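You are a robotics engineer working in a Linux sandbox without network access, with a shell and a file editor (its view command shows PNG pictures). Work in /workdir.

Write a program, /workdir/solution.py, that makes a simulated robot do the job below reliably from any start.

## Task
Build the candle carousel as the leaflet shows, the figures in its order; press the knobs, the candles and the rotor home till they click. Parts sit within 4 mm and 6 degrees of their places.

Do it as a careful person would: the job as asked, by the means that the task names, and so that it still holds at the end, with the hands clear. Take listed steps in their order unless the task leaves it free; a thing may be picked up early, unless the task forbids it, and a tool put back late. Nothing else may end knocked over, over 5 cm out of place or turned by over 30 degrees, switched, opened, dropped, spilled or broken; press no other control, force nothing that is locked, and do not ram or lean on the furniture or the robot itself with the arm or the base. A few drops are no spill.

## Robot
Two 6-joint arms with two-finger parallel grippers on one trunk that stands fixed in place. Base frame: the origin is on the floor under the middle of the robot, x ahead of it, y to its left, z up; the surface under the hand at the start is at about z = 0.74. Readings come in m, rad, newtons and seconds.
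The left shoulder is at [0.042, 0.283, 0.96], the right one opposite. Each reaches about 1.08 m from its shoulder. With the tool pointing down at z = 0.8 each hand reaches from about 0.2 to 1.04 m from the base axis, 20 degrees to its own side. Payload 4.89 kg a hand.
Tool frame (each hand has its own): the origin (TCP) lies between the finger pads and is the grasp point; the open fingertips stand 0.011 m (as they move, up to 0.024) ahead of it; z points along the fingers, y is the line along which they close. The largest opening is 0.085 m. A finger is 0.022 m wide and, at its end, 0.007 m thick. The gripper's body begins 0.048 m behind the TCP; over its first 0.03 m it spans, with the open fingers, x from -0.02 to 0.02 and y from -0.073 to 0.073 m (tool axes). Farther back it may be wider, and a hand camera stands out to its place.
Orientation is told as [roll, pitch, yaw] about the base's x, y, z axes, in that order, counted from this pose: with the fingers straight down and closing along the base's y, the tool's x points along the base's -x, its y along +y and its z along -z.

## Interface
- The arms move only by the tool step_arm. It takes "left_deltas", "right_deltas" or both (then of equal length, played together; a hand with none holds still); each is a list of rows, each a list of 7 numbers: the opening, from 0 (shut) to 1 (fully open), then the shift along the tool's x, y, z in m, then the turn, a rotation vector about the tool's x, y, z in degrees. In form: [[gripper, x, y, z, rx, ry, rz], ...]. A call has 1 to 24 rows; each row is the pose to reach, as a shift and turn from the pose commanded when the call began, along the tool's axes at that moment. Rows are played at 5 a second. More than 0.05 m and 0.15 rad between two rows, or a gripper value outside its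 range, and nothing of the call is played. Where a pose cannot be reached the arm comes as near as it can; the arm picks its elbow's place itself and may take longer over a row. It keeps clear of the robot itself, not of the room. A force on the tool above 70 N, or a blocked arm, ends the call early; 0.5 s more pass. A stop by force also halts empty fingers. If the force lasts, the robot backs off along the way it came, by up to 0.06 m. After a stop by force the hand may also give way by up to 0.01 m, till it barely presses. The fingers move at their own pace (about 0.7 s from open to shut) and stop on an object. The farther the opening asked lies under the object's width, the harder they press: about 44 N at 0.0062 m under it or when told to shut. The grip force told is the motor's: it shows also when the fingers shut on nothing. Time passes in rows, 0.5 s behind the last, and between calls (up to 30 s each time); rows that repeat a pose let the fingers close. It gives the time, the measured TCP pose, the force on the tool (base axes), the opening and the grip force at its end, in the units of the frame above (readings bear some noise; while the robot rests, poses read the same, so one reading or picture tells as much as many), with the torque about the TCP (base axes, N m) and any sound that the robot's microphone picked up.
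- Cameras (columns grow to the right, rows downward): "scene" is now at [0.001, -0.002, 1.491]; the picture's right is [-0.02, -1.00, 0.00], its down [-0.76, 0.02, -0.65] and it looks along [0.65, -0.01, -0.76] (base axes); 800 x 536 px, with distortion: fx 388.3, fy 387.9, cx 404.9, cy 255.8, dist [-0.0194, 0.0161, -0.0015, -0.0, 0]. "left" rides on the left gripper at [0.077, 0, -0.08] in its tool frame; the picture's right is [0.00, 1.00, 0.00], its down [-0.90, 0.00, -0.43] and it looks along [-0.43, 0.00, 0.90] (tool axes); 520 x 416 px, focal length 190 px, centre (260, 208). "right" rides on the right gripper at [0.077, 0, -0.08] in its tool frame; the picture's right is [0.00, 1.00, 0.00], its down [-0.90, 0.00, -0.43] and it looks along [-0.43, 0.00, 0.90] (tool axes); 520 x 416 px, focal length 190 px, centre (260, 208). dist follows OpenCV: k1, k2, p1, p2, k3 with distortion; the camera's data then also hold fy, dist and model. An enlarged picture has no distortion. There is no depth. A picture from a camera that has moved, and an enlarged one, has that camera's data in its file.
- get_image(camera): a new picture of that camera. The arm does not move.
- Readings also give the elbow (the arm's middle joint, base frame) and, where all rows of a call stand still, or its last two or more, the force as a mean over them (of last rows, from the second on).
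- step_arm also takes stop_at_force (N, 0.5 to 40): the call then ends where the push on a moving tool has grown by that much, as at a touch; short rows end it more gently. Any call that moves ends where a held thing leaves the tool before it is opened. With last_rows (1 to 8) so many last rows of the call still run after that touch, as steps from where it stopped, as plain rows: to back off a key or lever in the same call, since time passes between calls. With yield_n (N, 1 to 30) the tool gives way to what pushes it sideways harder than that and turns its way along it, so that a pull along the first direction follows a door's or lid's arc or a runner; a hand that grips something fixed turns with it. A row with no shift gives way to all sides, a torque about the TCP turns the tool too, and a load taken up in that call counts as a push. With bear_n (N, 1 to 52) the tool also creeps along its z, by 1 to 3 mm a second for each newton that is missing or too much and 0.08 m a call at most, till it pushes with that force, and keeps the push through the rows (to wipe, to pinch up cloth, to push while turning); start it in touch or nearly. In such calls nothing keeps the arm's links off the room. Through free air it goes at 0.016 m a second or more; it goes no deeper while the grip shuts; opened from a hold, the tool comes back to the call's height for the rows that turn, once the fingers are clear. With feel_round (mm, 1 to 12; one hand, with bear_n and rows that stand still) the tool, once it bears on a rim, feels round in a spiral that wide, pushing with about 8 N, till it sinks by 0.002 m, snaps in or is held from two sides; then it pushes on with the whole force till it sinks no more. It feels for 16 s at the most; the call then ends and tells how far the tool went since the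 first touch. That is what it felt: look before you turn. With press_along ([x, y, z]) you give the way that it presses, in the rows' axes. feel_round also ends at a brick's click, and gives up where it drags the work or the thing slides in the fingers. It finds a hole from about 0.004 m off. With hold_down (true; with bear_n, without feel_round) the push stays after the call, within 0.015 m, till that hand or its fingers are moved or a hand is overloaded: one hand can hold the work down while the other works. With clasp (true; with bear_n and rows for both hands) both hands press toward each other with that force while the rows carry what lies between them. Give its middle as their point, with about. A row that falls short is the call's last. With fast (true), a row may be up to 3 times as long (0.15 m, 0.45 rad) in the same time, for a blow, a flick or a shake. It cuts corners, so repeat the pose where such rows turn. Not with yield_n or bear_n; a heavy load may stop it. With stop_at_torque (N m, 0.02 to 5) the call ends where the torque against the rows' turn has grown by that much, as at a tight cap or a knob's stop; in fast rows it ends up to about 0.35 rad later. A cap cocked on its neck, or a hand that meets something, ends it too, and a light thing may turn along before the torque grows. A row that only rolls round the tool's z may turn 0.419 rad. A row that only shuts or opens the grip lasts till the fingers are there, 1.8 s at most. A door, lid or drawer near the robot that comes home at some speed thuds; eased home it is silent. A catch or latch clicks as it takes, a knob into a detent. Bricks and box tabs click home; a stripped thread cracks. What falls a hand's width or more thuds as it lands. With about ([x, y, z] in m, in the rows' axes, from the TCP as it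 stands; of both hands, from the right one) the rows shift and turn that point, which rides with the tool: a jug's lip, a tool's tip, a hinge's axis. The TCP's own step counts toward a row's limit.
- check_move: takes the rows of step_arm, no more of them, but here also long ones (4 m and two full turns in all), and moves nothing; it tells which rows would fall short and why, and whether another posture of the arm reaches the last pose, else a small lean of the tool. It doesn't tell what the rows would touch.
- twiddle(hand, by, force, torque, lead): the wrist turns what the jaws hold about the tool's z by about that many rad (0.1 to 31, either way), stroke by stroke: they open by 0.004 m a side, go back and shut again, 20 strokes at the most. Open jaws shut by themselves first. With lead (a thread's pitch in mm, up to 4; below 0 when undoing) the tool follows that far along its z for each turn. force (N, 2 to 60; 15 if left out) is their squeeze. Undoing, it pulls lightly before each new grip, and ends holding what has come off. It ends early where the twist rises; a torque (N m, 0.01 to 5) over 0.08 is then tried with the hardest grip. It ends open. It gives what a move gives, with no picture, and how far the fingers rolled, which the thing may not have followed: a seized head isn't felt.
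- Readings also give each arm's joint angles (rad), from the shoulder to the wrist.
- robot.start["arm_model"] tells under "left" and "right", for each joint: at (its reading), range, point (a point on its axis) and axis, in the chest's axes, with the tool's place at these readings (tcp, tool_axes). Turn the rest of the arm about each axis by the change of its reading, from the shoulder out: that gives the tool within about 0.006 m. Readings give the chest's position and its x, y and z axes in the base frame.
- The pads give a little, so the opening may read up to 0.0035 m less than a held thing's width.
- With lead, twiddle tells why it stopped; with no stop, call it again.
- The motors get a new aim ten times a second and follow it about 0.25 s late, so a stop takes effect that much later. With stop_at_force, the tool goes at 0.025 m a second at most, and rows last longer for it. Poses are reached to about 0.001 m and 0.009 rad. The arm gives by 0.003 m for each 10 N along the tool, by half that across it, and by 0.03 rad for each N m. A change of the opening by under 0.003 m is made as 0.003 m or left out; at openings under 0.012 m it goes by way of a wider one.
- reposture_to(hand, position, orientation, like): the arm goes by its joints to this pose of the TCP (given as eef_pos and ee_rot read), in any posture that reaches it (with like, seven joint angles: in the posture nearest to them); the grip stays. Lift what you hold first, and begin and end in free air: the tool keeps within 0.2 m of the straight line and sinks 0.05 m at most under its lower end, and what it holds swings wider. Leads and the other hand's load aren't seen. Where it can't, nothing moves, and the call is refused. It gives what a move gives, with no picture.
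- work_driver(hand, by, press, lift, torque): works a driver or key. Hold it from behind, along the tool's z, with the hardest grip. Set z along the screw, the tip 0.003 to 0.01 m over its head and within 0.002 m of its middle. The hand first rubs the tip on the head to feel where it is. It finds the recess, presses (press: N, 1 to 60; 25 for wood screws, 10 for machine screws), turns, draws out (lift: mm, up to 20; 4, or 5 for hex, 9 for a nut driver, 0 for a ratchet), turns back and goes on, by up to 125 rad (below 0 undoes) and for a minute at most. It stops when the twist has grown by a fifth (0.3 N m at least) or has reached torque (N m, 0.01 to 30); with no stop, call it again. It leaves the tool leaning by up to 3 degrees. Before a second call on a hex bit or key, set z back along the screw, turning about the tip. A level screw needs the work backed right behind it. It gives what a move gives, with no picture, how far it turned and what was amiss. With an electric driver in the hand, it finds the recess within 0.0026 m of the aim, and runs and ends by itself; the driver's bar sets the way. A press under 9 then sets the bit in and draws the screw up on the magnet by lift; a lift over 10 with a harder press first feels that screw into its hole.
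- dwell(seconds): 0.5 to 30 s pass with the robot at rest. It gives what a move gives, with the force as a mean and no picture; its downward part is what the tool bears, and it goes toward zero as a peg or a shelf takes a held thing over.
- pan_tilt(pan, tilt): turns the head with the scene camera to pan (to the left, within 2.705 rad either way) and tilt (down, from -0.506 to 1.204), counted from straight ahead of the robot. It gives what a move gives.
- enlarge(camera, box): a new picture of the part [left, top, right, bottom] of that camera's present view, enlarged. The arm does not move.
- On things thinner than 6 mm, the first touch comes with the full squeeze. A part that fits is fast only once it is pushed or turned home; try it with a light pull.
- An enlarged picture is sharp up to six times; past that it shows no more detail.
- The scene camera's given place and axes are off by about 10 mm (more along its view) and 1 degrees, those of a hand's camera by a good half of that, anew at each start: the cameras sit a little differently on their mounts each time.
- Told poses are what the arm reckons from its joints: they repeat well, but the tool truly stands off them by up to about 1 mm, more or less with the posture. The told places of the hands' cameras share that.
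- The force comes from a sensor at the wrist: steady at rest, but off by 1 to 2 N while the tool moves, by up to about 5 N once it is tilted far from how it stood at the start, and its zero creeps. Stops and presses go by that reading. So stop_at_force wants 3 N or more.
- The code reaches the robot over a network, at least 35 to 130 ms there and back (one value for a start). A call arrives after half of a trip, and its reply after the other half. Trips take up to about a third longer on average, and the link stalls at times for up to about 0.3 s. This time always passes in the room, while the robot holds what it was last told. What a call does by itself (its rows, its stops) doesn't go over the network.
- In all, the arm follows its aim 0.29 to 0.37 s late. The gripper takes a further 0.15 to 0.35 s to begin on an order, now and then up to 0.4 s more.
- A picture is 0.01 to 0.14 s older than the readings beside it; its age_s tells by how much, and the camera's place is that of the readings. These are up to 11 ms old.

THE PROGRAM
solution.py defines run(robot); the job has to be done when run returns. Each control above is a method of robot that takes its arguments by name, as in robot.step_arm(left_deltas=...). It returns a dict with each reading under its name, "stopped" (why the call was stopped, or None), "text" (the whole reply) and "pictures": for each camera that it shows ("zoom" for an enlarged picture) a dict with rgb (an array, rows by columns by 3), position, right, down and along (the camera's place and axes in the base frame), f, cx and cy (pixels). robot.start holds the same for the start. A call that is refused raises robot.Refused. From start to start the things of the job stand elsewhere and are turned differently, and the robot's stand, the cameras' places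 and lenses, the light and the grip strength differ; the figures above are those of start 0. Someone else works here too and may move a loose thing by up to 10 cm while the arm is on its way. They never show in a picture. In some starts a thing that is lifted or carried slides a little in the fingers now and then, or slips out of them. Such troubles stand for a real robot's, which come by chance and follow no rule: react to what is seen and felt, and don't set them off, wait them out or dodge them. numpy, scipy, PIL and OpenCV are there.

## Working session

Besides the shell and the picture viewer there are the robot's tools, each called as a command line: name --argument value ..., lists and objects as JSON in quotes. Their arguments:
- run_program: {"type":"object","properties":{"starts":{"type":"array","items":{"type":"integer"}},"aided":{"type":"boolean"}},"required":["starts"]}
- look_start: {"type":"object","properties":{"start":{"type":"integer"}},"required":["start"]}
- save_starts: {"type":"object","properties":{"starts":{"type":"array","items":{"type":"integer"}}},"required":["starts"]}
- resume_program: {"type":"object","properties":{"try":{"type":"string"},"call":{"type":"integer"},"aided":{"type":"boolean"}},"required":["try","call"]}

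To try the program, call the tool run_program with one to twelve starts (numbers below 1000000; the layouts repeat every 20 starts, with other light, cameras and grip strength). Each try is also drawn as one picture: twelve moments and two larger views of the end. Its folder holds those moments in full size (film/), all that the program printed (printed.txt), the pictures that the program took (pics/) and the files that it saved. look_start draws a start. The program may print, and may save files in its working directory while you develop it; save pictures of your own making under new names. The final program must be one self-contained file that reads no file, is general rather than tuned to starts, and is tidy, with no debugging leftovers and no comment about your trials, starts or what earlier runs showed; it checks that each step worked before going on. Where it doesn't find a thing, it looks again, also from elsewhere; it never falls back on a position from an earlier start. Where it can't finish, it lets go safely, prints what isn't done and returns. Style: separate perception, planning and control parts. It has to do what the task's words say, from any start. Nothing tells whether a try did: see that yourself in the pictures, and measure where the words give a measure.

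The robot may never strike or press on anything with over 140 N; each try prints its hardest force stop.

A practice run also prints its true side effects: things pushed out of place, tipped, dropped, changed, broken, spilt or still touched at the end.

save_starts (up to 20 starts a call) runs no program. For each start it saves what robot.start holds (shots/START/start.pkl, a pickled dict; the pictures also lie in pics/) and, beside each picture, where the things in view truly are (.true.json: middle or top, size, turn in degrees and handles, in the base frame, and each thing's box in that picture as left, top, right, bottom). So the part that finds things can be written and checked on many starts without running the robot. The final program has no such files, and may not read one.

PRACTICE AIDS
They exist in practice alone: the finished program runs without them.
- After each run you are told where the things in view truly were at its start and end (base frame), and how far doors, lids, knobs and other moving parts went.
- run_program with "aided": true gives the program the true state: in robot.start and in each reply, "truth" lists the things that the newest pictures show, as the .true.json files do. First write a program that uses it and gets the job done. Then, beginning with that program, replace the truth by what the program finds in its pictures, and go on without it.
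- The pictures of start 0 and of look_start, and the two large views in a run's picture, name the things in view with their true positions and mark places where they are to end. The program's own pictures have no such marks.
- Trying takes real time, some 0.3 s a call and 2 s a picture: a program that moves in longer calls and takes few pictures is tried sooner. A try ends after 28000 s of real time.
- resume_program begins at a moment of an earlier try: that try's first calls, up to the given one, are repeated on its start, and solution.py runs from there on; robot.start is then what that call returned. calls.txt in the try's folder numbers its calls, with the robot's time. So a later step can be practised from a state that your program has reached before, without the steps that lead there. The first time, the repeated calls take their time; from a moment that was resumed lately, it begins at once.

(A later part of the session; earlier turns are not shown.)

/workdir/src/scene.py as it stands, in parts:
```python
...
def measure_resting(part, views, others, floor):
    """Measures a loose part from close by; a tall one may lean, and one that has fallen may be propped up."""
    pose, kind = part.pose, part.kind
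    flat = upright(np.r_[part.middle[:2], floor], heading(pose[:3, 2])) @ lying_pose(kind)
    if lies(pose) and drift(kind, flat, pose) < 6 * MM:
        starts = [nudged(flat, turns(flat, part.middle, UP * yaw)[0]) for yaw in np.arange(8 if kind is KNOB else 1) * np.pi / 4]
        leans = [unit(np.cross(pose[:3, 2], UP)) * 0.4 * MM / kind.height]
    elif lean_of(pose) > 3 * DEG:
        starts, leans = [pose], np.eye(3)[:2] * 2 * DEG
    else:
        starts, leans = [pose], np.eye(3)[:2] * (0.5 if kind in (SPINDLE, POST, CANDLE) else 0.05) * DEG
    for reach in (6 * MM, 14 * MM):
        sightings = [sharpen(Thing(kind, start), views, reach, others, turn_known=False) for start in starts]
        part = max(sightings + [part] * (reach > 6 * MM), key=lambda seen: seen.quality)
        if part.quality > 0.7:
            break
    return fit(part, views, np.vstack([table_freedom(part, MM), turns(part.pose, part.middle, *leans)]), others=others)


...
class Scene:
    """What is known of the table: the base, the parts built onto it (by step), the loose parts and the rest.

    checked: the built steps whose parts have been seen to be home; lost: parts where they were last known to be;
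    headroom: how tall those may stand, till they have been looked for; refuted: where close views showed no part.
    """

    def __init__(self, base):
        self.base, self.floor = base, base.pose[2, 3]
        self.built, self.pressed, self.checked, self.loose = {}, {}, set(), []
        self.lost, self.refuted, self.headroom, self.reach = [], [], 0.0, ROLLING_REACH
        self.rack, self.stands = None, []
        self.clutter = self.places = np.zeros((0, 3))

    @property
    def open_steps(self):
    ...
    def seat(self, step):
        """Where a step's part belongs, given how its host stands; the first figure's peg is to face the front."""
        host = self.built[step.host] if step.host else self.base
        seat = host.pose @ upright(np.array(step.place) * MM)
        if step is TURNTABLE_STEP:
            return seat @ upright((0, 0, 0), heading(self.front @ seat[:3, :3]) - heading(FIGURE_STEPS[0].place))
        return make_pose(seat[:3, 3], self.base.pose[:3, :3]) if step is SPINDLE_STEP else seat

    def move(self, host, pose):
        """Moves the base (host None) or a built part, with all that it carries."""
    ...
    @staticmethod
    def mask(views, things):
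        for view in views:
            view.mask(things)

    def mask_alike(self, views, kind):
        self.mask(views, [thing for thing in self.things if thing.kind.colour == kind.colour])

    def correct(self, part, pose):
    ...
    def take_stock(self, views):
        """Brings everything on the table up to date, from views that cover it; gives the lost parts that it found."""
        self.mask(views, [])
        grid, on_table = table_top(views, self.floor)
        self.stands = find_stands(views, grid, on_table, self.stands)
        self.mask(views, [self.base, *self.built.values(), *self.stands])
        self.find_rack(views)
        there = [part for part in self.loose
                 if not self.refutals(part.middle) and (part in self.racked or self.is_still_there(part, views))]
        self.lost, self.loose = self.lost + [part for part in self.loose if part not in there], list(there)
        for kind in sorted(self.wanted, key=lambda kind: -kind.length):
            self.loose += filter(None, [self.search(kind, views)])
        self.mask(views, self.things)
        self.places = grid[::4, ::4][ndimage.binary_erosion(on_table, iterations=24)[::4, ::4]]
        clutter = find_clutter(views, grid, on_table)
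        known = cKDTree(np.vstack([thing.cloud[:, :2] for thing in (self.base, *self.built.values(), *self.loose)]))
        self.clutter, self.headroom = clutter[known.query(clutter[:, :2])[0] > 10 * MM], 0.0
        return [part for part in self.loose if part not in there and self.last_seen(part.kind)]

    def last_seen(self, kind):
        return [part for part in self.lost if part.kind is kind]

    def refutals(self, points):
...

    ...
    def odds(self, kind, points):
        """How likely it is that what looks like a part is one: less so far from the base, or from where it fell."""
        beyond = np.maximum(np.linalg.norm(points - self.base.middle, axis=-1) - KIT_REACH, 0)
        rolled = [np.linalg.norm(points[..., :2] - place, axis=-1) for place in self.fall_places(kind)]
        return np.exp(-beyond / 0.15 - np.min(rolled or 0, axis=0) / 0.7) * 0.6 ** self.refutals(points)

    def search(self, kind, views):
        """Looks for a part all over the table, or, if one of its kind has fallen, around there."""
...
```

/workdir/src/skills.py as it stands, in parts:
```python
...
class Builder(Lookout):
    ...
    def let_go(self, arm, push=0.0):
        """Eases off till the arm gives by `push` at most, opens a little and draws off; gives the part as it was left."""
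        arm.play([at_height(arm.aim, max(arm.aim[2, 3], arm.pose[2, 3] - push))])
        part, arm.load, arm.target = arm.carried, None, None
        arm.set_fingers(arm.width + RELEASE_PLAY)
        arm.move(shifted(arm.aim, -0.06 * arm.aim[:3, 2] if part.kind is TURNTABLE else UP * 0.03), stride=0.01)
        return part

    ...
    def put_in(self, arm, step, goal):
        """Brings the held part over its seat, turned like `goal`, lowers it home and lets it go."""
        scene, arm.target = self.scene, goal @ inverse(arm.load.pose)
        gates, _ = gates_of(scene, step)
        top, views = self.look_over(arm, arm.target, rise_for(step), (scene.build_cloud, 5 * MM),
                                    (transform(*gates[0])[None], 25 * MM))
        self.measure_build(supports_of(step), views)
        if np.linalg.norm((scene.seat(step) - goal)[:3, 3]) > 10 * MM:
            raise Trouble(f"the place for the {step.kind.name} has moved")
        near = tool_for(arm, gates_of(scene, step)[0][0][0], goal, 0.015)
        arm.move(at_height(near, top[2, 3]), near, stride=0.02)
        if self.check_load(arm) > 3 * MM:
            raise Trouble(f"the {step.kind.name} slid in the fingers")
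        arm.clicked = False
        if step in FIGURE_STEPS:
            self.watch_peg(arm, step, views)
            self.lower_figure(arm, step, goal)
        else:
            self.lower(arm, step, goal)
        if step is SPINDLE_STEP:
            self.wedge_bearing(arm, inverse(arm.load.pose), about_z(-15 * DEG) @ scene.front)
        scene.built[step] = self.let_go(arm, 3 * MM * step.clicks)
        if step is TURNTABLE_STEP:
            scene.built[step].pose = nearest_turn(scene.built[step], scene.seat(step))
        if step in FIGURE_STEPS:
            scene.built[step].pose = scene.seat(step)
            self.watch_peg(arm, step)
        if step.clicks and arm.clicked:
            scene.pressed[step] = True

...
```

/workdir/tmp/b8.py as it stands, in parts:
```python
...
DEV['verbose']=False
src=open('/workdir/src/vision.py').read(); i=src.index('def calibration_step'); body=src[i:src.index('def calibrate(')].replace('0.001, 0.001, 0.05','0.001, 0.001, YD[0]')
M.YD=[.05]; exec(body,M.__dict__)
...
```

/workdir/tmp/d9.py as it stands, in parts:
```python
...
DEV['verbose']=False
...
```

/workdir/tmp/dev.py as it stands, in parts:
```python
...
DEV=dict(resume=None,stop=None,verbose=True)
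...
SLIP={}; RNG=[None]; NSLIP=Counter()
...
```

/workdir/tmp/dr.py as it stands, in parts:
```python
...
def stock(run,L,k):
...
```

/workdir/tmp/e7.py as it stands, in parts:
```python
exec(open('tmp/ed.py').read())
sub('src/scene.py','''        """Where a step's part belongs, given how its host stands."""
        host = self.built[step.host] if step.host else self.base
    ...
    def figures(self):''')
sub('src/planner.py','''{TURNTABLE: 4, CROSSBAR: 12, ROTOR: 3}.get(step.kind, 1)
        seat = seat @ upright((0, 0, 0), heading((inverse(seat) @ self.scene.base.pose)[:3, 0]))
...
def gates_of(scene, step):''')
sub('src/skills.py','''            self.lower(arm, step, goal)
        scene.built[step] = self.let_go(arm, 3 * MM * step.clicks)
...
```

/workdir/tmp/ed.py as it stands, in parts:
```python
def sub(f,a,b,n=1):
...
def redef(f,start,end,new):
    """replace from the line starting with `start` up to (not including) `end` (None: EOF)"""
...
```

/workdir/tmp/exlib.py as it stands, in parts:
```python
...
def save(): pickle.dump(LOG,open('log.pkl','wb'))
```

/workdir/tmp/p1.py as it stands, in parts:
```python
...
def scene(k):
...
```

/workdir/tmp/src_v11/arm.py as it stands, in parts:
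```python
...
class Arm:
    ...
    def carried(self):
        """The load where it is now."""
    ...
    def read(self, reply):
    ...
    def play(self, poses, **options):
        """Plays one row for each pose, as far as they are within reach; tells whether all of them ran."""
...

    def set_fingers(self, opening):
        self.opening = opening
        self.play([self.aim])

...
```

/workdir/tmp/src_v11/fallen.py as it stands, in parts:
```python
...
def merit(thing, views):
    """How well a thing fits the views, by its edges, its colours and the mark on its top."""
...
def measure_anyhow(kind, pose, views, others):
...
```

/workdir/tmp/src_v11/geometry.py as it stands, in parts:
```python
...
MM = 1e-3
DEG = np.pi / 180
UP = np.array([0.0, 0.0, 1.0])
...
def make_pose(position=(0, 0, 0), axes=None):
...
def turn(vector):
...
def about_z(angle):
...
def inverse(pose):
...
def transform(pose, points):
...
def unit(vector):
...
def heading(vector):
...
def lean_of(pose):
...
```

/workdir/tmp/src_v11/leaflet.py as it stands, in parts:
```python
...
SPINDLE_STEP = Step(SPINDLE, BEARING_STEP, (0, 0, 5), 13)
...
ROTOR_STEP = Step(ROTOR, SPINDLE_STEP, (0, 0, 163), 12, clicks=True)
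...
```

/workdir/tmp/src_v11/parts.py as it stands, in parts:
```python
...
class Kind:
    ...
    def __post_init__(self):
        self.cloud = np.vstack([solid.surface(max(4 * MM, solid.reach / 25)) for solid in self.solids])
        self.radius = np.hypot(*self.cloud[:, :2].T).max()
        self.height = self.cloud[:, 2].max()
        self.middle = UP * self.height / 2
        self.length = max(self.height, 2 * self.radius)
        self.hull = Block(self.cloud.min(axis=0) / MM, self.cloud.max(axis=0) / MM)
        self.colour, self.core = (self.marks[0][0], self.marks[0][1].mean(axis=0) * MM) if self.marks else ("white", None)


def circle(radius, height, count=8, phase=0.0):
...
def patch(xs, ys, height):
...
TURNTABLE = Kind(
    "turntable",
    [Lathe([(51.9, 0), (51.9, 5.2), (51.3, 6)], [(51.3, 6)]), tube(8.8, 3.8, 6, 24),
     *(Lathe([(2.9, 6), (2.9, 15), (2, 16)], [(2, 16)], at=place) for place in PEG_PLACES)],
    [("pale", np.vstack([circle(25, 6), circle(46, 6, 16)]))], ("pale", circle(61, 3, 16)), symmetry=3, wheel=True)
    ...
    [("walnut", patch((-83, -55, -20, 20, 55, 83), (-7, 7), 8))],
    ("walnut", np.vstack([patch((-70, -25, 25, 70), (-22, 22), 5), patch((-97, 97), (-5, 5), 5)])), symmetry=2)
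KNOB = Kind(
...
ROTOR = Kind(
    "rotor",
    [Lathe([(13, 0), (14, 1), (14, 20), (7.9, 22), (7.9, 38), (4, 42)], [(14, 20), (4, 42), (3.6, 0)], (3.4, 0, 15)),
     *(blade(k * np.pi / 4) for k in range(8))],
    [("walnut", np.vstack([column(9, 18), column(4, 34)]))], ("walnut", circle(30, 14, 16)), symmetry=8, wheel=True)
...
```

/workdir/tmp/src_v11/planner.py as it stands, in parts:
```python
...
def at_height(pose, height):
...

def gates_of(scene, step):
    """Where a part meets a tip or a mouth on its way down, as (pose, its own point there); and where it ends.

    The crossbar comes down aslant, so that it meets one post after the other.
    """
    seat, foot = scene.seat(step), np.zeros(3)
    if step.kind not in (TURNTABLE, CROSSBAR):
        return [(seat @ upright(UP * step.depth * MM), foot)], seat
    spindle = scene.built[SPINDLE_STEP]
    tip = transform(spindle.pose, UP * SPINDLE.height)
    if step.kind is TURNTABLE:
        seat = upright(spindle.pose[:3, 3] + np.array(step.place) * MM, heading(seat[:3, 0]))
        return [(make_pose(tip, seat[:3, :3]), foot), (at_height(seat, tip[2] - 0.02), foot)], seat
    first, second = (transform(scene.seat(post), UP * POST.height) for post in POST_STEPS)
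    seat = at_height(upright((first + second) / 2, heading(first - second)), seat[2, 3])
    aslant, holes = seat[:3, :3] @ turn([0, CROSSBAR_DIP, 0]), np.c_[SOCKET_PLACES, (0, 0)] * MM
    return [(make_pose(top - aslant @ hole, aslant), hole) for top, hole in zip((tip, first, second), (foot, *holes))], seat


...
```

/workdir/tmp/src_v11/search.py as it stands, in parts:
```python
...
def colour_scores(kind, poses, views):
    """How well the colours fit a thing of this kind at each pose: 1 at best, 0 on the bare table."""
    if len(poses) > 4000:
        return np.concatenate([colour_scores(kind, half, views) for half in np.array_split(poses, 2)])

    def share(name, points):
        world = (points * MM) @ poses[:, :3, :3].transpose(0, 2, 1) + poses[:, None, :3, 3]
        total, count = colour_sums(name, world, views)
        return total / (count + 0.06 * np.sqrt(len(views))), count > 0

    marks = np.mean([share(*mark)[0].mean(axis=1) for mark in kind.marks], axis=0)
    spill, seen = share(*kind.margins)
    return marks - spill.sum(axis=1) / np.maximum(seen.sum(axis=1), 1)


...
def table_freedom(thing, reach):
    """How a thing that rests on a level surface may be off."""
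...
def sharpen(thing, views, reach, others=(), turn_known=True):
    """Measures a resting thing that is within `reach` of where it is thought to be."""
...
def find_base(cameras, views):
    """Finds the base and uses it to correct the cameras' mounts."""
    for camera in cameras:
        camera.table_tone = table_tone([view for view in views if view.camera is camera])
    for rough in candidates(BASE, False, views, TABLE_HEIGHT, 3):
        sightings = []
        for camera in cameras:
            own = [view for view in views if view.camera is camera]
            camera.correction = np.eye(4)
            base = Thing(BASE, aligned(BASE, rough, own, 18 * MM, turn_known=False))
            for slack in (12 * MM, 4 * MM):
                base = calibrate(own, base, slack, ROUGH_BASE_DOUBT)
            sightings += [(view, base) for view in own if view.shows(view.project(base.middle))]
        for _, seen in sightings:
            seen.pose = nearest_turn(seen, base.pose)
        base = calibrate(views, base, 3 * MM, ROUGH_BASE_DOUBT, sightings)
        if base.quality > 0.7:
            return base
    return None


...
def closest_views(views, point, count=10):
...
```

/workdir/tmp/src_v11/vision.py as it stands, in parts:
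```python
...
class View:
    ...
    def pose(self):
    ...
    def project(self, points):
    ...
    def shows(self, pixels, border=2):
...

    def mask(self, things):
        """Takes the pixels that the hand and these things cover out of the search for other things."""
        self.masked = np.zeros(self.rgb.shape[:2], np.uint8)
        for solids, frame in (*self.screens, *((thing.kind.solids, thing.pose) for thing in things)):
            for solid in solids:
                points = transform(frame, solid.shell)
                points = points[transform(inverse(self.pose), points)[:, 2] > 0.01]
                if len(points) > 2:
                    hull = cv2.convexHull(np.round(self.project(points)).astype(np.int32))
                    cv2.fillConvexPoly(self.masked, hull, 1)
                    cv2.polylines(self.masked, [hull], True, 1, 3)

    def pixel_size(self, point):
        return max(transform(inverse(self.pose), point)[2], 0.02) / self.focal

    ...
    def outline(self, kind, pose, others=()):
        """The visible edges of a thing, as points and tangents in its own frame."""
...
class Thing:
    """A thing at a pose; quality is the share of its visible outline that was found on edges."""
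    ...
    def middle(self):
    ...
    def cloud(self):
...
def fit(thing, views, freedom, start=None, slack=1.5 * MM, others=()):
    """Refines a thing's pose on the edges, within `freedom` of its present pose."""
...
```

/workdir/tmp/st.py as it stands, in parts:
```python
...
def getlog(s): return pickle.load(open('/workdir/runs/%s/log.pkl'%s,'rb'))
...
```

```bash
cd /workdir; cat > tmp/e.py <<'E'
exec(open('/workdir/tmp/ed.py').read())
redef('src/scene.py','    for reach in (6 * MM, 14 * MM):','    return fit(part, views, np.vstack([table_freedom(part, MM), turns','''    sightings = []
    for reach in (6 * MM, 14 * MM):
        if all(seen.quality < 0.7 for seen in sightings):
            sightings += [sharpen(Thing(kind, start), views, reach, others, turn_known=False) for start in starts]
    part = max(sightings, key=lambda seen: seen.quality)
''')
sub('src/scene.py','''    headroom: how tall those may stand, till they have been looked for; refuted: where close views showed no part.
''','''    headroom: how tall those may stand, till they have been looked for; refuted: where close views showed no part;
    bystanders: where there was clutter while no part was missing.
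''')
sub('src/scene.py','''        self.clutter = self.places = np.zeros((0, 3))
''','''        self.clutter = self.places = np.zeros((0, 3))
        self.bystanders = cKDTree(self.clutter[:, :2])
''')
sub('src/scene.py','''        return [part for part in self.loose if part not in there and self.last_seen(part.kind)]
''','''        if not (self.lost or self.wanted):
            self.bystanders = cKDTree(self.clutter[:, :2])
        return [part for part in self.loose if part not in there and self.last_seen(part.kind)]
''')
sub('src/scene.py','''        return np.exp(-beyond / 0.15 - np.min(rolled or 0, axis=0) / 0.7) * 0.6 ** self.refutals(points)
''','''        doubts = self.refutals(points) + (self.bystanders.query(points[..., :2])[0] < 7 * MM)
        return np.exp(-beyond / 0.15 - np.min(rolled or 0, axis=0) / 0.7) * 0.6 ** doubts
''')
sub('src/planner.py','''def gates_of(scene, step):
''','''def centring(scene, rotor):
    """The swing about the spindle's foot that takes the rotor from the side where it leans to just beyond the middle.

    Left to lean, the spindle would push the crossbar aside too, and the two plays would add up.
    """
    foot = make_pose(scene.seat(SPINDLE_STEP)[:3, 3])
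    axis = unit((rotor - foot)[:3, 3])
    return foot @ make_pose(axes=turn(np.cross(axis, UP - 0.5 * DEG * unit(axis * (1, 1, 0))))) @ inverse(foot)


def gates_of(scene, step):
''')
sub('src/skills.py','''        scene.built[step] = self.let_go(arm, 3 * MM * step.clicks)
''','''        if step is ROTOR_STEP and arm.clicked:
            arm.ease_off(0.5 * MM)
            arm.move(centring(scene, arm.carried.pose) @ arm.aim, stride=1 * MM)
        scene.built[step] = self.let_go(arm, 3 * MM * step.clicks)
''')
sub('src/skills.py','''        """Eases off till the arm gives by `push` at most, opens a little and draws off; gives the part as it was left."""
        arm.play([at_height(arm.aim, max(arm.aim[2, 3], arm.pose[2, 3] - push))])
''','''        """Eases off, opens a little and draws off; gives the part as it was left."""
        arm.ease_off(push)
''')
sub('src/arm.py','''    def set_fingers(self, opening):
''','''    def ease_off(self, push):
        """Lessens a downward push till the arm gives by this much at most."""
        self.play([at_height(self.aim, max(self.aim[2, 3], self.pose[2, 3] - push))])

    def set_fingers(self, opening):
''')
E
python tmp/e.py; python -c "
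from scipy.spatial import cKDTree; import numpy as np
t=cKDTree(np.zeros((0,2))); print(t.query(np.zeros((3,2)))[0], t.query(np.zeros(2))[0])"
grep -A22 "STEP 15" runs/043_start64/full.txt | cut -c1-150; cat tmp/calls.py; python tmp/calls.py 043_start72 947 956
```

```text
[inf inf inf] inf
[912] STEP 15 rotor 
[912]  plan rotor right pick 98/15/0 place 101/14/-0 cost 0.3 
[916]   fit#335 sharpen rotor q0.94 [-0.8 -0.6  0.3  0.   0.   0.2]
[916]   fit#336 measure_resting rotor q0.94 [-0. -0.  0.  0. -0. -0.]
[919]   fit#337 take rotor q0.92 [-0.1 -0.4  0.5 -0.  -0.  -0. ]
[919]   fit#338 take rotor q0.93 [-0.  -0.1  0.2 -0.   0.  -0. ]
[921]   fit#339 measure_gripped rotor q0.93 [-0.2 -0.1  0.1 -0.   0.1 -0. ]
[928]   fit#340 sharpen base q0.96 [ 0.4  0.3  0.5  0.   0.  -0. ]
[928]   fit#341 measure_seated spindle q0.92 [-0.  -0.  -0.  -0.6  0.  -0. ]
[930]   fit#342 refined rotor q0.89 [ 0.  -0.1  0.1 -0.1  0.   0. ]
[930]   fit#343 refined rotor q0.89 [-0.  -0.2  0.1 -0.   0.   0. ]
[935]   sink True F [ 0.1  0.4 -0.1] part [  1.6  -0.7 195.3]
[936]   play 3 6 True F [-0.2  0.3 -0.2] w15.6 err [0.3 0.2 0.1] part [  1.7  -0.9 189. ]
[937]   play 7 6 False F [-0.4  0.4  1.2] w15.6 err [ 0.  -0.2  0. ] part [  1.2  -0.5 187.7]
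[942]   ! heard: snap
[951]   fit#344 sharpen base q0.94 [-0.1 -0.1  0.2  0.   0.  -0. ]
[951]   fit#345 measure_seated rotor q0.90 [ 0.1 -0.1  0.1 -0.5  0.2  0. ]
[951]   home rotor [  1.8  -0.2   0.1  -0.3   0.3 -89.9]
[951]  built rotor [ 1.8 -0.2  0. ] lean 0.4
[961]   fit#346 sharpen base q0.92 [ 0.   0.3 -0.2 -0.  -0.   0. ]
[961]   fit#347 measure_seated spindle q0.81 [ 0.4  0.2  0.  -0.6 -0.8  0. ]
[961]   fit#348 measure_seated turntable q0.87 [ 0.   0.2 -0.  -0.   0.5 -0. ]
[961]   fit#349 measure_seated post q0.88 [ 0.1 -0.1  0.   0.2  0.1  0. ]
import pickle,numpy as np,sys
np.set_printoptions(precision=3,suppress=True,linewidth=200)
L=pickle.load(open('/workdir/runs/%s/log.pkl'%sys.argv[1],'rb')); lo,hi=int(sys.argv[2]),int(sys.argv[3])
for n,name,kw,r in L['log']:
    if lo<=n<=hi and name=='step_arm':
        h=[k for k in kw if k.endswith('deltas')][0].split('_')[0]
        print(n,h,len(kw[h+'_deltas']),'t%.1f'%r['t'],np.round(r[h+'_eef_pos'],4),np.round(np.degrees(r[h+'_ee_rot']),1),'F',np.round(r[h+'_wrist_force'],1),'w%.1f'%(r[h+'_width']*1e3),'last',np.round(kw[h+'_deltas'][-1],3),(r['stopped'] or '')[:60])
    elif lo<=n<=hi and name!='enlarge': print(n,name,kw,r['stopped'])
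947 right 3 t1311.9 [ 0.711 -0.036  0.986] [ -0.5 -14.3 116.5] F [1.1 1.9 0.9] w15.2 last [0.    0.002 0.    0.006 0.    0.    0.   ] 
948 right 7 t1313.9 [ 0.712 -0.036  0.985] [ -0.6 -14.3 116.6] F [0.9 1.8 2.4] w15.2 last [0.    0.002 0.    0.006 0.    0.    0.   ] stopped in row 7 (right hand): the force on the tool changed
949 right 2 t1315.1 [ 0.712 -0.036  0.985] [ -0.6 -14.3 116.6] F [0.8 2.  5.1] w15.2 last [0.    0.    0.    0.001 0.    0.    0.   ] 
950 right 2 t1316.3 [ 0.712 -0.036  0.985] [ -0.6 -14.3 116.6] F [0.6 1.9 7.3] w15.2 last [0.    0.    0.    0.001 0.    0.    0.   ] 
951 right 2 t1317.5 [ 0.712 -0.036  0.984] [ -0.7 -14.3 116.6] F [-0.4  1.6  8.8] w15.2 last [0.    0.    0.    0.001 0.    0.    0.   ] 
952 right 1 t1318.5 [ 0.712 -0.036  0.984] [ -0.7 -14.3 116.6] F [-0.4  1.7  9.3] w15.2 last [ 0. -0. -0. -0.  0.  0.  0.] 
953 right 1 t1320.3 [ 0.712 -0.036  0.984] [ -0.6 -14.3 116.6] F [-0.4  1.5  1.5] w22.4 last [0.261 0.    0.    0.    0.    0.    0.   ] 
954 right 4 t1321.9 [ 0.712 -0.037  1.01 ] [ -0.6 -14.3 116.6] F [1.5 1.3 0.9] w22.4 last [ 0.261 -0.008 -0.    -0.029  0.     0.     0.   ] 
955 right 9 t1324.5 [ 0.743 -0.021  1.035] [ -0.6 -14.3 116.6] F [0.7 1.5 1. ] w22.4 last [ 0.261 -0.006 -0.035 -0.024  0.     0.     0.   ] 
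```

```bash
cd /workdir; ./mk "DEV['keys']=('Trouble','Error','NOT','END','TOP','WANTED','Not done'); DEV['maxrec']=14"; cat > tmp/e4.py <<'E'
exec(open('/workdir/tmp/dr.py').read())
ims=[]
for run,k in (('042_start68',8),('042_start63',11)):
    L=getlog(run); n,s,views=stock(run,L,k)
    V=sorted([v for v in views if v.shows(v.project(s.base.middle),60)],key=lambda v:v.pixel_size(s.base.middle))[:3]
    ims.append(np.hstack([cv2.resize(v.rgb[...,::-1],(480,384)) for v in V]))
cv2.imwrite('tmp/a.png',np.vstack(ims))
E
python tmp/e4.py
```

```text
3073 lines
```

View /workdir/tmp/a.png

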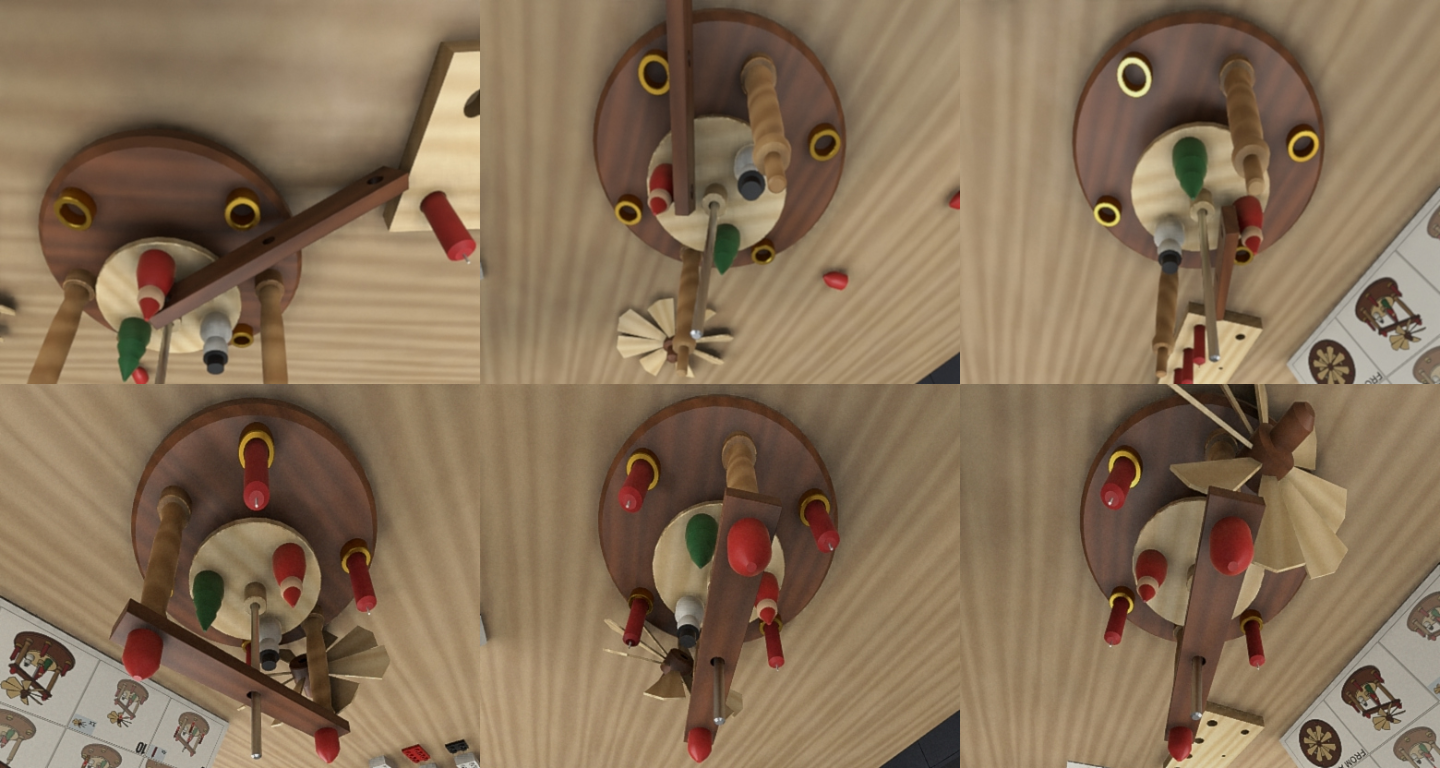

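```bash
cd /workdir; cp -r src tmp/src_v12; cat > tmp/e.py <<'E'
exec(open('/workdir/tmp/ed.py').read())
sub('src/parts.py','''        self.colour, self.core = (self.marks[0][0], self.marks[0][1].mean(axis=0) * MM) if self.marks else ("white", None)
''','''        self.colour = self.marks[0][0] if self.marks else "white"
        if self.marks:
            self.core, around = self.marks[0][1].mean(axis=0) * MM, self.margins[1] * MM
            self.outward = unit(around - self.cloud[cKDTree(self.cloud).query(around)[1]])
''')
sub('src/parts.py','''    ("walnut", np.vstack([patch((-70, -25, 25, 70), (-22, 22), 5), patch((-97, 97), (-5, 5), 5)])), symmetry=2)''',
'''    ("walnut", np.vstack([patch((-70, -25, 25, 70), (-22, 22), 5), patch((-97, 97), (-5, 5), 5),
                          *(patch((-60, -25, 25, 60), (0,), height) for height in (-14, 24))])), symmetry=2)''')
sub('src/search.py','''    """How well the colours fit a thing of this kind at each pose: 1 at best, 0 on the bare table."""''',
'''    """How well the colours fit a thing of this kind at each pose: 1 at best, 0 on the bare table.

    Its margins count little where they lie over or under it, for there they line up with it from above.
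    """''')
sub('src/search.py','''    return marks - spill.sum(axis=1) / np.maximum(seen.sum(axis=1), 1)
''','''    weights = seen * (1 - 0.9 * (poses[:, 2, :3] @ kind.outward.T) ** 2)
    return marks - np.sum(spill * weights, axis=1) / np.maximum(weights.sum(axis=1), 1)
''')
redef('src/vision.py','    def mask(self, things):','    def pixel_size','''    def mask(self, things, bare=()):
        """Takes the pixels that the hand and these things cover out of the search, but for where bare things lie on top."""
        self.masked = np.zeros(self.rgb.shape[:2], np.uint8)
        layers = [(thing.kind.solids, thing.pose, int(thing not in bare))
                  for thing in sorted([*things, *bare], key=lambda thing: thing.middle[2])]
        for solids, frame, covered in layers + [(*screen, 1) for screen in self.screens]:
            for solid in solids:
                points = transform(frame, solid.shell)
                points = points[transform(inverse(self.pose), points)[:, 2] > 0.01]
                if len(points) > 2:
                    hull = cv2.convexHull(np.round(self.project(points)).astype(np.int32))
                    cv2.fillConvexPoly(self.masked, hull, covered)
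                    cv2.polylines(self.masked, [hull], True, 1, 3 * covered)

''')
sub('src/vision.py','cv2.polylines(self.masked, [hull], True, 1, 3 * covered)','cv2.polylines(self.masked, [hull], True, covered, 1 + 2 * covered)')
sub('src/scene.py','''    def mask(views, things):
        for view in views:
            view.mask(things)
''','''    def mask(views, things, bare=()):
        for view in views:
            view.mask(things, bare)
''')
sub('src/scene.py','''        self.mask(views, [thing for thing in self.things if thing.kind.colour == kind.colour])
''','''        alike = [thing for thing in self.things if thing.kind.colour == kind.colour]
        self.mask(views, alike, [part for part in self.built.values() if part.kind is TURNTABLE])
''')
E
python tmp/e.py; ./mk "DEV['keys']=('Trouble','Error','NOT','END','TOP','WANTED','Not done'); DEV['maxrec']=14"; echo "Scene.bystanders=cKDTree(np.zeros((0,2)))" >> tmp/st.py; (python tmp/d9.py 042_start68 "(7,8)" v > tmp/o1.txt 2>&1 &  python tmp/d9.py 042_start63 "(10,11)" v > tmp/o2.txt 2>&1; wait); cut -c1-200 tmp/o1.txt | tail -40; cut -c1-200 tmp/o2.txt | tail -40
```

```text
3084 lines
      find_fallen crossbar [ 602.  -64. 1046.] lean 0 head 91 q1.00 col 0.00 -> crossbar [ 599.  -63. 1042.] lean 0 head 90 q0.41 col 0.00 merit 0.41
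      find_fallen crossbar [436. -29. 744.] lean 0 head 101 q1.00 col 0.00 -> crossbar [436. -29. 737.] lean 0 head 102 q0.15 col 0.00 merit 0.15
      find_fallen crossbar [528.   0. 801.] lean 7 head 110 q1.00 col 0.45 -> crossbar [526.  -1. 799.] lean 9 head 108 q0.47 col 0.40 merit 0.56
      find_fallen crossbar [517.  45. 778.] lean 20 head -79 q1.00 col 0.39 -> crossbar [526.  26. 780.] lean 22 head -82 q0.41 col 0.10 merit 0.43
      find_fallen crossbar [550. -54. 807.] lean 12 head 114 q1.00 col 0.37 -> crossbar [552. -63. 808.] lean 14 head 113 q0.41 col 0.22 merit 0.45
      find_fallen crossbar [535.   6. 792.] lean 98 head 112 q1.00 col 0.78 -> crossbar [535.  -0. 785.] lean 98 head 109 q0.91 col 0.65 merit 1.20
      find_fallen crossbar [526.  39. 764.] lean 100 head -71 q1.00 col 0.57 -> crossbar [516.  54. 762.] lean 98 head -71 q0.76 col 0.36 merit 0.90
      find_fallen crossbar [550. -47. 815.] lean 91 head -77 q1.00 col 0.51 -> crossbar [553. -61. 819.] lean 89 head -72 q0.43 col 0.20 merit 0.47
      <genexpr> crossbar [535.  -0. 785.] lean 98 head 109 q1.00 col 0.65 -> crossbar [535.  -0. 785.] lean 98 head 109 q0.90 col 0.65 merit 1.20
      <genexpr> crossbar [535.  -0. 785.] lean 22 head 109 q1.00 col 0.34 -> crossbar [531.  -1. 787.] lean 21 head 109 q0.44 col 0.44 merit 0.53
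      <genexpr> crossbar [535.  -0. 785.] lean 90 head 109 q1.00 col 0.62 -> crossbar [534.  -1. 785.] lean 89 head 110 q0.72 col 0.65 merit 0.95
7 1080 24 ['crossbar [535.  -0. 785.] lean 98 head 109 q0.90 col -0.00 merit 0.90'] 17
      find_fallen crossbar [ 602.  -64. 1046.] lean 0 head 91 q1.00 col 0.00 -> crossbar [ 600.  -79. 1051.] lean 5 head 91 q0.40 col 0.00 merit 0.40
      find_fallen crossbar [436. -29. 744.] lean 0 head 101 q1.00 col 0.00 -> crossbar [437. -29. 736.] lean 0 head 102 q0.15 col 0.00 merit 0.15
      find_fallen crossbar [530.   8. 786.] lean 12 head -62 q1.00 col 0.47 -> crossbar [533.  -3. 787.] lean 16 head -66 q0.41 col 0.34 merit 0.48
      find_fallen crossbar [549. -48. 804.] lean 12 head 111 q1.00 col 0.32 -> crossbar [548. -54. 806.] lean 9 head 109 q0.33 col 0.27 merit 0.37
      find_fallen crossbar [516.  49. 774.] lean 2 head -62 q1.00 col 0.33 -> crossbar [520.  34. 770.] lean 6 head -59 q0.33 col 0.13 merit 0.35
      find_fallen crossbar [204.  65. 806.] lean 20 head -86 q1.00 col 0.34 -> crossbar [204.  62. 803.] lean 22 head -85 q0.39 col 0.19 merit 0.43
      find_fallen crossbar [367. -16. 772.] lean 1 head 100 q1.00 col 0.27 -> crossbar [365. -37. 768.] lean 0 head 96 q0.52 col 0.02 merit 0.53
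      find_fallen crossbar [539.   0. 784.] lean 85 head -70 q1.00 col 0.75 -> crossbar [533.  -1. 785.] lean 88 head -71 q0.66 col 0.59 merit 0.85
      find_fallen crossbar [527.  31. 777.] lean 101 head -70 q1.00 col 0.63 -> crossbar [530.  15. 779.] lean 98 head -71 q0.72 col 0.56 merit 0.92
      find_fallen crossbar [545. -42. 815.] lean 85 head 112 q1.00 col 0.52 -> crossbar [546. -29. 800.] lean 84 head 110 q0.45 col 0.31 merit 0.52
      find_fallen crossbar [354. 107. 814.] lean 85 head -47 q1.00 col 0.43 -> crossbar [354. 114. 801.] lean 87 head -45 q0.51 col 0.16 merit 0.55
      find_fallen crossbar [372. -14. 748.] lean 85 head 72 q1.00 col 0.45 -> crossbar [376. -16. 756.] lean 84 head 54 q0.51 col 0.14 merit 0.54
      <genexpr> crossbar [530.  15. 779.] lean 98 head -71 q1.00 col 0.56 -> crossbar [535.  -0. 785.] lean 98 head -71 q0.88 col 0.65 merit 1.16
      <genexpr> crossbar [530.  15. 779.] lean 22 head -71 q1.00 col 0.41 -> crossbar [525.  14. 782.] lean 21 head -70 q0.39 col 0.34 merit 0.45
      <genexpr> crossbar [530.  15. 779.] lean 90 head -71 q1.00 col 0.59 -> crossbar [535.  -0. 785.] lean 97 head -71 q0.86 col 0.65 merit 1.13
8 1132 28 ['crossbar [535.  -0. 785.] lean 98 head -71 q0.88 col -0.00 merit 0.88'] 21
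      find_fallen rotor [ 648.  148. 1000.] lean 0 head 165 q1.00 col 0.00 -> rotor [652. 147. 999.] lean 10 head -3 q0.23 col -0.04 merit 0.23
      find_fallen rotor [712. 313. 761.] lean 0 head -0 q1.00 col 0.00 -> rotor [717. 320. 758.] lean 25 head 4 q0.16 col 0.00 merit 0.16
      find_fallen rotor [892.   9. 759.] lean 22 head 172 q1.00 col 0.79 -> rotor [900.   2. 756.] lean 7 head -6 q0.28 col 0.16 merit 0.30
      find_fallen rotor [678. 190. 806.] lean 14 head 40 q1.00 col 0.57 -> rotor [673. 181. 809.] lean 38 head 60 q0.33 col 0.28 merit 0.38
      find_fallen rotor [903. -63. 780.] lean 15 head -43 q1.00 col 0.62 -> rotor [898. -64. 777.] lean 42 head -48 q0.32 col 0.23 merit 0.35
      find_fallen rotor [628.  82. 806.] lean 14 head 159 q1.00 col 0.52 -> rotor [624.  81. 788.] lean 9 head 95 q0.26 col 0.15 merit 0.28
      find_fallen rotor [888.   8. 761.] lean 22 head 135 q1.00 col 0.76 -> rotor [887.   3. 757.] lean 16 head 17 q0.34 col 0.51 merit 0.43
      find_fallen rotor [ 914. -104.  796.] lean 28 head 104 q1.00 col 0.60 -> rotor [ 928. -109.  802.] lean 29 head 42 q0.41 col -0.02 merit 0.40
      find_fallen rotor [899. -60. 781.] lean 29 head -43 q1.00 col 0.60 -> rotor [881. -59. 773.] lean 56 head -21 q0.39 col 0.40 merit 0.47
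      find_fallen rotor [682. 192. 808.] lean 9 head 148 q1.00 col 0.58 -> rotor [677. 186. 806.] lean 25 head 92 q0.32 col 0.46 merit 0.39
      find_fallen rotor [890.  20. 764.] lean 46 head -130 q1.00 col 0.78 -> rotor [887.  19. 766.] lean 30 head -154 q0.31 col 0.62 merit 0.41
      find_fallen rotor [897. -61. 783.] lean 41 head -26 q1.00 col 0.65 -> rotor [895. -60. 785.] lean 63 head -41 q0.37 col 0.35 merit 0.44
      find_fallen rotor [917. -89. 799.] lean 53 head -112 q1.00 col 0.61 -> rotor [921. -94. 799.] lean 76 head -136 q0.40 col 0.32 merit 0.47
      find_fallen rotor [682. 189. 811.] lean 31 head 157 q1.00 col 0.53 -> rotor [673. 183. 808.] lean 42 head 136 q0.33 col 0.24 merit 0.37
      <genexpr> rotor [677. 186. 806.] lean 25 head 92 q1.00 col 0.46 -> rotor [676. 179. 806.] lean 56 head 95 q0.36 col 0.35 merit 0.42
10 1360 28 [] 35
      find_fallen rotor [ 648.  148. 1000.] lean 0 head 165 q1.00 col -0.03 -> rotor [645. 146. 997.] lean 30 head 51 q0.25 col 0.03 merit 0.25
      find_fallen rotor [712. 313. 761.] lean 0 head -0 q1.00 col 0.00 -> rotor [711. 305. 762.] lean 21 head -13 q0.19 col -0.01 merit 0.19
      find_fallen rotor [892.  24. 760.] lean 27 head 175 q1.00 col 0.72 -> rotor [900.  20. 756.] lean 8 head -149 q0.27 col 0.27 merit 0.31
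      find_fallen rotor [1059.  270.  840.] lean 8 head -143 q1.00 col 0.66 -> rotor [1050.  275.  819.] lean 33 head -63 q0.00 col 0.34 merit 0.00
      find_fallen rotor [955. 707. 816.] lean 7 head 161 q1.00 col 0.69 -> rotor [954. 707. 815.] lean 8 head 102 q0.40 col 0.56 merit 0.51
      find_fallen rotor [903. -62. 780.] lean 18 head -36 q1.00 col 0.60 -> rotor [896. -63. 778.] lean 46 head -43 q0.35 col 0.15 merit 0.37
      find_fallen rotor [1104.  289.  820.] lean 14 head 18 q1.00 col 0.61 -> rotor [1085.  272.  801.] lean 42 head 53 q0.00 col 0.22 merit 0.00
      find_fallen rotor [892.  23. 763.] lean 38 head 153 q1.00 col 0.70 -> rotor [895.  16. 757.] lean 8 head 169 q0.32 col 0.38 merit 0.38
      find_fallen rotor [1071.  254.  841.] lean 33 head 112 q1.00 col 0.70 -> rotor [1079.  237.  825.] lean 41 head 155 q0.00 col -0.09 merit 0.00
      find_fallen rotor [958. 714. 811.] lean 41 head -129 q1.00 col 0.69 -> rotor [960. 714. 809.] lean 22 head -129 q0.40 col 0.62 merit 0.52
      find_fallen rotor [1104.  280.  809.] lean 34 head 127 q1.00 col 0.60 -> rotor [1112.  258.  798.] lean 62 head 142 q0.00 col 0.05 merit 0.00
      find_fallen rotor [911. -67. 797.] lean 45 head -88 q1.00 col 0.64 -> rotor [920. -66. 796.] lean 69 head -71 q0.40 col 0.20 merit 0.44
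      find_fallen rotor [1032.  254.  846.] lean 42 head 29 q1.00 col 0.77 -> rotor [1013.  230.  834.] lean 52 head 60 q0.00 col -0.04 merit 0.00
      find_fallen rotor [891.  21. 763.] lean 57 head -128 q1.00 col 0.70 -> rotor [892.  17. 754.] lean 37 head -146 q0.26 col 0.55 merit 0.33
      find_fallen rotor [1076.  276.  836.] lean 41 head -130 q1.00 col 0.67 -> rotor [1073.  290.  823.] lean 50 head -96 q0.00 col 0.26 merit 0.00
      find_fallen rotor [942. 693. 835.] lean 61 head -107 q1.00 col 0.69 -> rotor [942. 698. 834.] lean 72 head -94 q0.37 col 0.53 merit 0.47
      find_fallen rotor [964. 715. 808.] lean 54 head -151 q1.00 col 0.70 -> rotor [963. 716. 804.] lean 57 head -111 q0.36 col 0.65 merit 0.48
11 1409 26 [] 23
```

```bash
cd /workdir; for d in runs/0[2-4]*; do f=$d/full.txt; [ -f $f ] || continue; n=$(grep -c "slipped out" $f); m=$(grep -c "FORCED SLIP" $f); if [ $n -gt 0 ]; then echo "$(basename $d) forced=$m $(grep -o 'the [a-z]* slipped' $f | awk '{print $2}' | tr '\n' ' ') $(grep -c 'is built' $f)"; fi; done | awk '$2=="forced=0"'; echo; grep -l "FORCED SLIP rotor" runs/*/full.txt | while read f; do echo $f; grep -A400 "FORCED SLIP rotor" $f | grep "FORCED\|CONFIRM\|Trouble\|is built" | head -6 | cut -c1-140; done; ls -d runs/0[2-4]* | wc -l
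```

```text
023_start25 forced=0 crossbar crossbar crossbar crossbar  0
030_start36 forced=0 knob  1
031_start40 forced=0 knob knob  1
033_start44 forced=0 snowman  0
034_start67 forced=0 spindle  0
041_start54 forced=0 turntable  1
041_start57 forced=0 snowman  0
043_start62 forced=0 bearing turntable crossbar  1
043_start64 forced=0 crossbar  1
043_start73 forced=0 crossbar rotor  1

runs/024_start15/full.txt
[672]   FORCED SLIP rotor [657. 218. 863.]
[672] Trouble the rotor slipped out of the fingers
[732]   FORCED SLIP turntable [421. 191. 779.]
[732] Trouble the turntable slipped out of the fingers
[785] Trouble the candle is not where it was
runs/024_start18/full.txt
[697]   FORCED SLIP rotor [688. 299. 786.]
[697] Trouble the rotor slipped out of the fingers
[756]   FORCED SLIP turntable [501. 283. 778.]
[756] Trouble the turntable slipped out of the fingers
[814]   FORCED SLIP candle [ 716. -127.  814.]
[814] Trouble the candle slipped out of the fingers
runs/024_start3/full.txt
[753]   FORCED SLIP rotor [712. 323. 786.]
[753] Trouble the rotor slipped out of the fingers
[816]   FORCED SLIP turntable [531. 303. 779.]
[816] Trouble the turntable slipped out of the fingers
[867] Trouble the candle is not where it was
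runs/024_start6/full.txt
[540]   FORCED SLIP rotor [630.  34. 874.]
[540] Trouble the rotor slipped out of the fingers
[606]   FORCED SLIP candle [ 621. -239.  838.]
[606] Trouble the candle slipped out of the fingers
runs/042_start63/full.txt
[1306]   FORCED SLIP rotor [ 648.  148. 1000.]
Trouble: the rotor slipped out of the fingers.
Trouble: no rotor was found.
Trouble: no rotor was found.
Trouble: no rotor was found.
Trouble: no rotor was found.
99
```

```bash
cd /workdir; cat > tmp/e5.py <<'E'
exec(open('/workdir/tmp/dr.py').read())
DEV['verbose']=False
run='042_start63'; L=getlog(run); n,s,views=stock(run,L,10)
s.mask_alike(views,ROTOR)
def show(t,views): return t and '%s %s lean %.0f head %.0f q%.2f col %.2f merit %.2f'%(t.kind.name,(t.middle*1000).round(),lean_of(t.pose)/DEG,heading(t.pose[:3,2])/DEG,t.quality,colour_scores(t.kind,t.pose[None],views)[0],merit(t,views))
best=None
for mid in ((677,186,806),(675,185,813)):
  for lean in (30,60):
    for h in range(0,360,45):
        A=about_z(h*DEG)@turn([0,lean*DEG,0]); t0=time.time()
        t=measure_anyhow(ROTOR,make_pose(np.array(mid)*MM-A@ROTOR.middle,A),views,s.things); print(lean,h,show(t,views),'%.1f'%(time.time()-t0))
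        if not best or t.quality>best.quality: best=t
V=closest_views(views,best.middle)[:6]; ims=[]
for v in V:
    im=v.rgb[...,::-1].copy()
    for p in v.project(transform(best.pose,v.outline(ROTOR,best.pose,s.things)[0])): cv2.circle(im,tuple(int(round(x)) for x in p),1,(0,255,0),-1)
    ims.append(cv2.resize(im,(520,416)))
cv2.imwrite('tmp/a.png',np.vstack([np.hstack(ims[:3]),np.hstack(ims[3:])])); np.save('tmp/rot63.npy',best.pose)
E
python tmp/e5.py
```

```text
30 0 rotor [673. 184. 803.] lean 48 head 40 q0.33 col 0.30 merit 0.38 2.4
30 45 rotor [678. 183. 807.] lean 45 head 81 q0.34 col 0.43 merit 0.42 2.2
30 90 rotor [675. 185. 806.] lean 49 head 81 q0.38 col 0.49 merit 0.47 2.2
30 135 rotor [676. 181. 805.] lean 51 head 101 q0.35 col 0.35 merit 0.41 2.3
30 180 rotor [674. 182. 800.] lean 34 head 128 q0.34 col 0.31 merit 0.40 2.2
30 225 rotor [673. 173. 817.] lean 16 head -116 q0.30 col 0.21 merit 0.33 2.3
30 270 rotor [672. 178. 805.] lean 27 head -114 q0.32 col 0.35 merit 0.38 2.2
30 315 rotor [674. 182. 806.] lean 27 head -21 q0.32 col 0.27 merit 0.36 2.2
60 0 rotor [672. 180. 805.] lean 46 head 15 q0.34 col 0.30 merit 0.39 2.2
60 45 rotor [674. 184. 811.] lean 71 head 70 q0.55 col 0.43 merit 0.67 2.2
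60 90 rotor [675. 184. 812.] lean 70 head 72 q0.81 col 0.46 merit 1.00 2.2
60 135 rotor [677. 183. 802.] lean 47 head 102 q0.34 col 0.35 merit 0.39 2.2
60 180 rotor [674. 179. 807.] lean 43 head 162 q0.34 col 0.28 merit 0.39 2.3
60 225 rotor [667. 172. 814.] lean 56 head -143 q0.34 col 0.07 merit 0.35 2.2
60 270 rotor [675. 177. 807.] lean 70 head -102 q0.31 col 0.33 merit 0.36 2.1
60 315 rotor [668. 176. 805.] lean 70 head -42 q0.34 col 0.15 merit 0.37 2.2
30 0 rotor [676. 182. 811.] lean 25 head 42 q0.33 col 0.33 merit 0.39 2.5
30 45 rotor [673. 183. 814.] lean 55 head 70 q0.40 col 0.43 merit 0.49 2.4
30 90 rotor [674. 182. 813.] lean 54 head 84 q0.40 col 0.42 merit 0.49 2.4
30 135 rotor [675. 183. 812.] lean 48 head 118 q0.33 col 0.26 merit 0.38 2.4
30 180 rotor [678. 182. 813.] lean 51 head 152 q0.31 col 0.31 merit 0.35 2.4
30 225 rotor [673. 180. 813.] lean 26 head -169 q0.33 col 0.33 merit 0.38 2.6
30 270 rotor [673. 179. 809.] lean 24 head -160 q0.33 col 0.34 merit 0.38 2.4
30 315 rotor [673. 176. 803.] lean 21 head 17 q0.33 col 0.25 merit 0.37 2.2
60 0 rotor [670. 179. 809.] lean 49 head 38 q0.33 col 0.22 merit 0.36 2.3
60 45 rotor [674. 184. 813.] lean 72 head 71 q0.56 col 0.46 merit 0.69 2.3
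60 90 rotor [675. 185. 813.] lean 70 head 72 q0.86 col 0.46 merit 1.05 2.2
60 135 rotor [672. 182. 813.] lean 62 head 110 q0.36 col 0.19 merit 0.40 2.2
60 180 rotor [675. 175. 813.] lean 56 head -174 q0.33 col 0.26 merit 0.37 2.3
60 225 rotor [671. 176. 811.] lean 44 head -129 q0.33 col 0.19 merit 0.36 2.3
60 270 rotor [670. 172. 817.] lean 43 head -87 q0.33 col 0.21 merit 0.37 2.2
60 315 rotor [669. 179. 811.] lean 40 head -20 q0.31 col 0.24 merit 0.35 2.4
```

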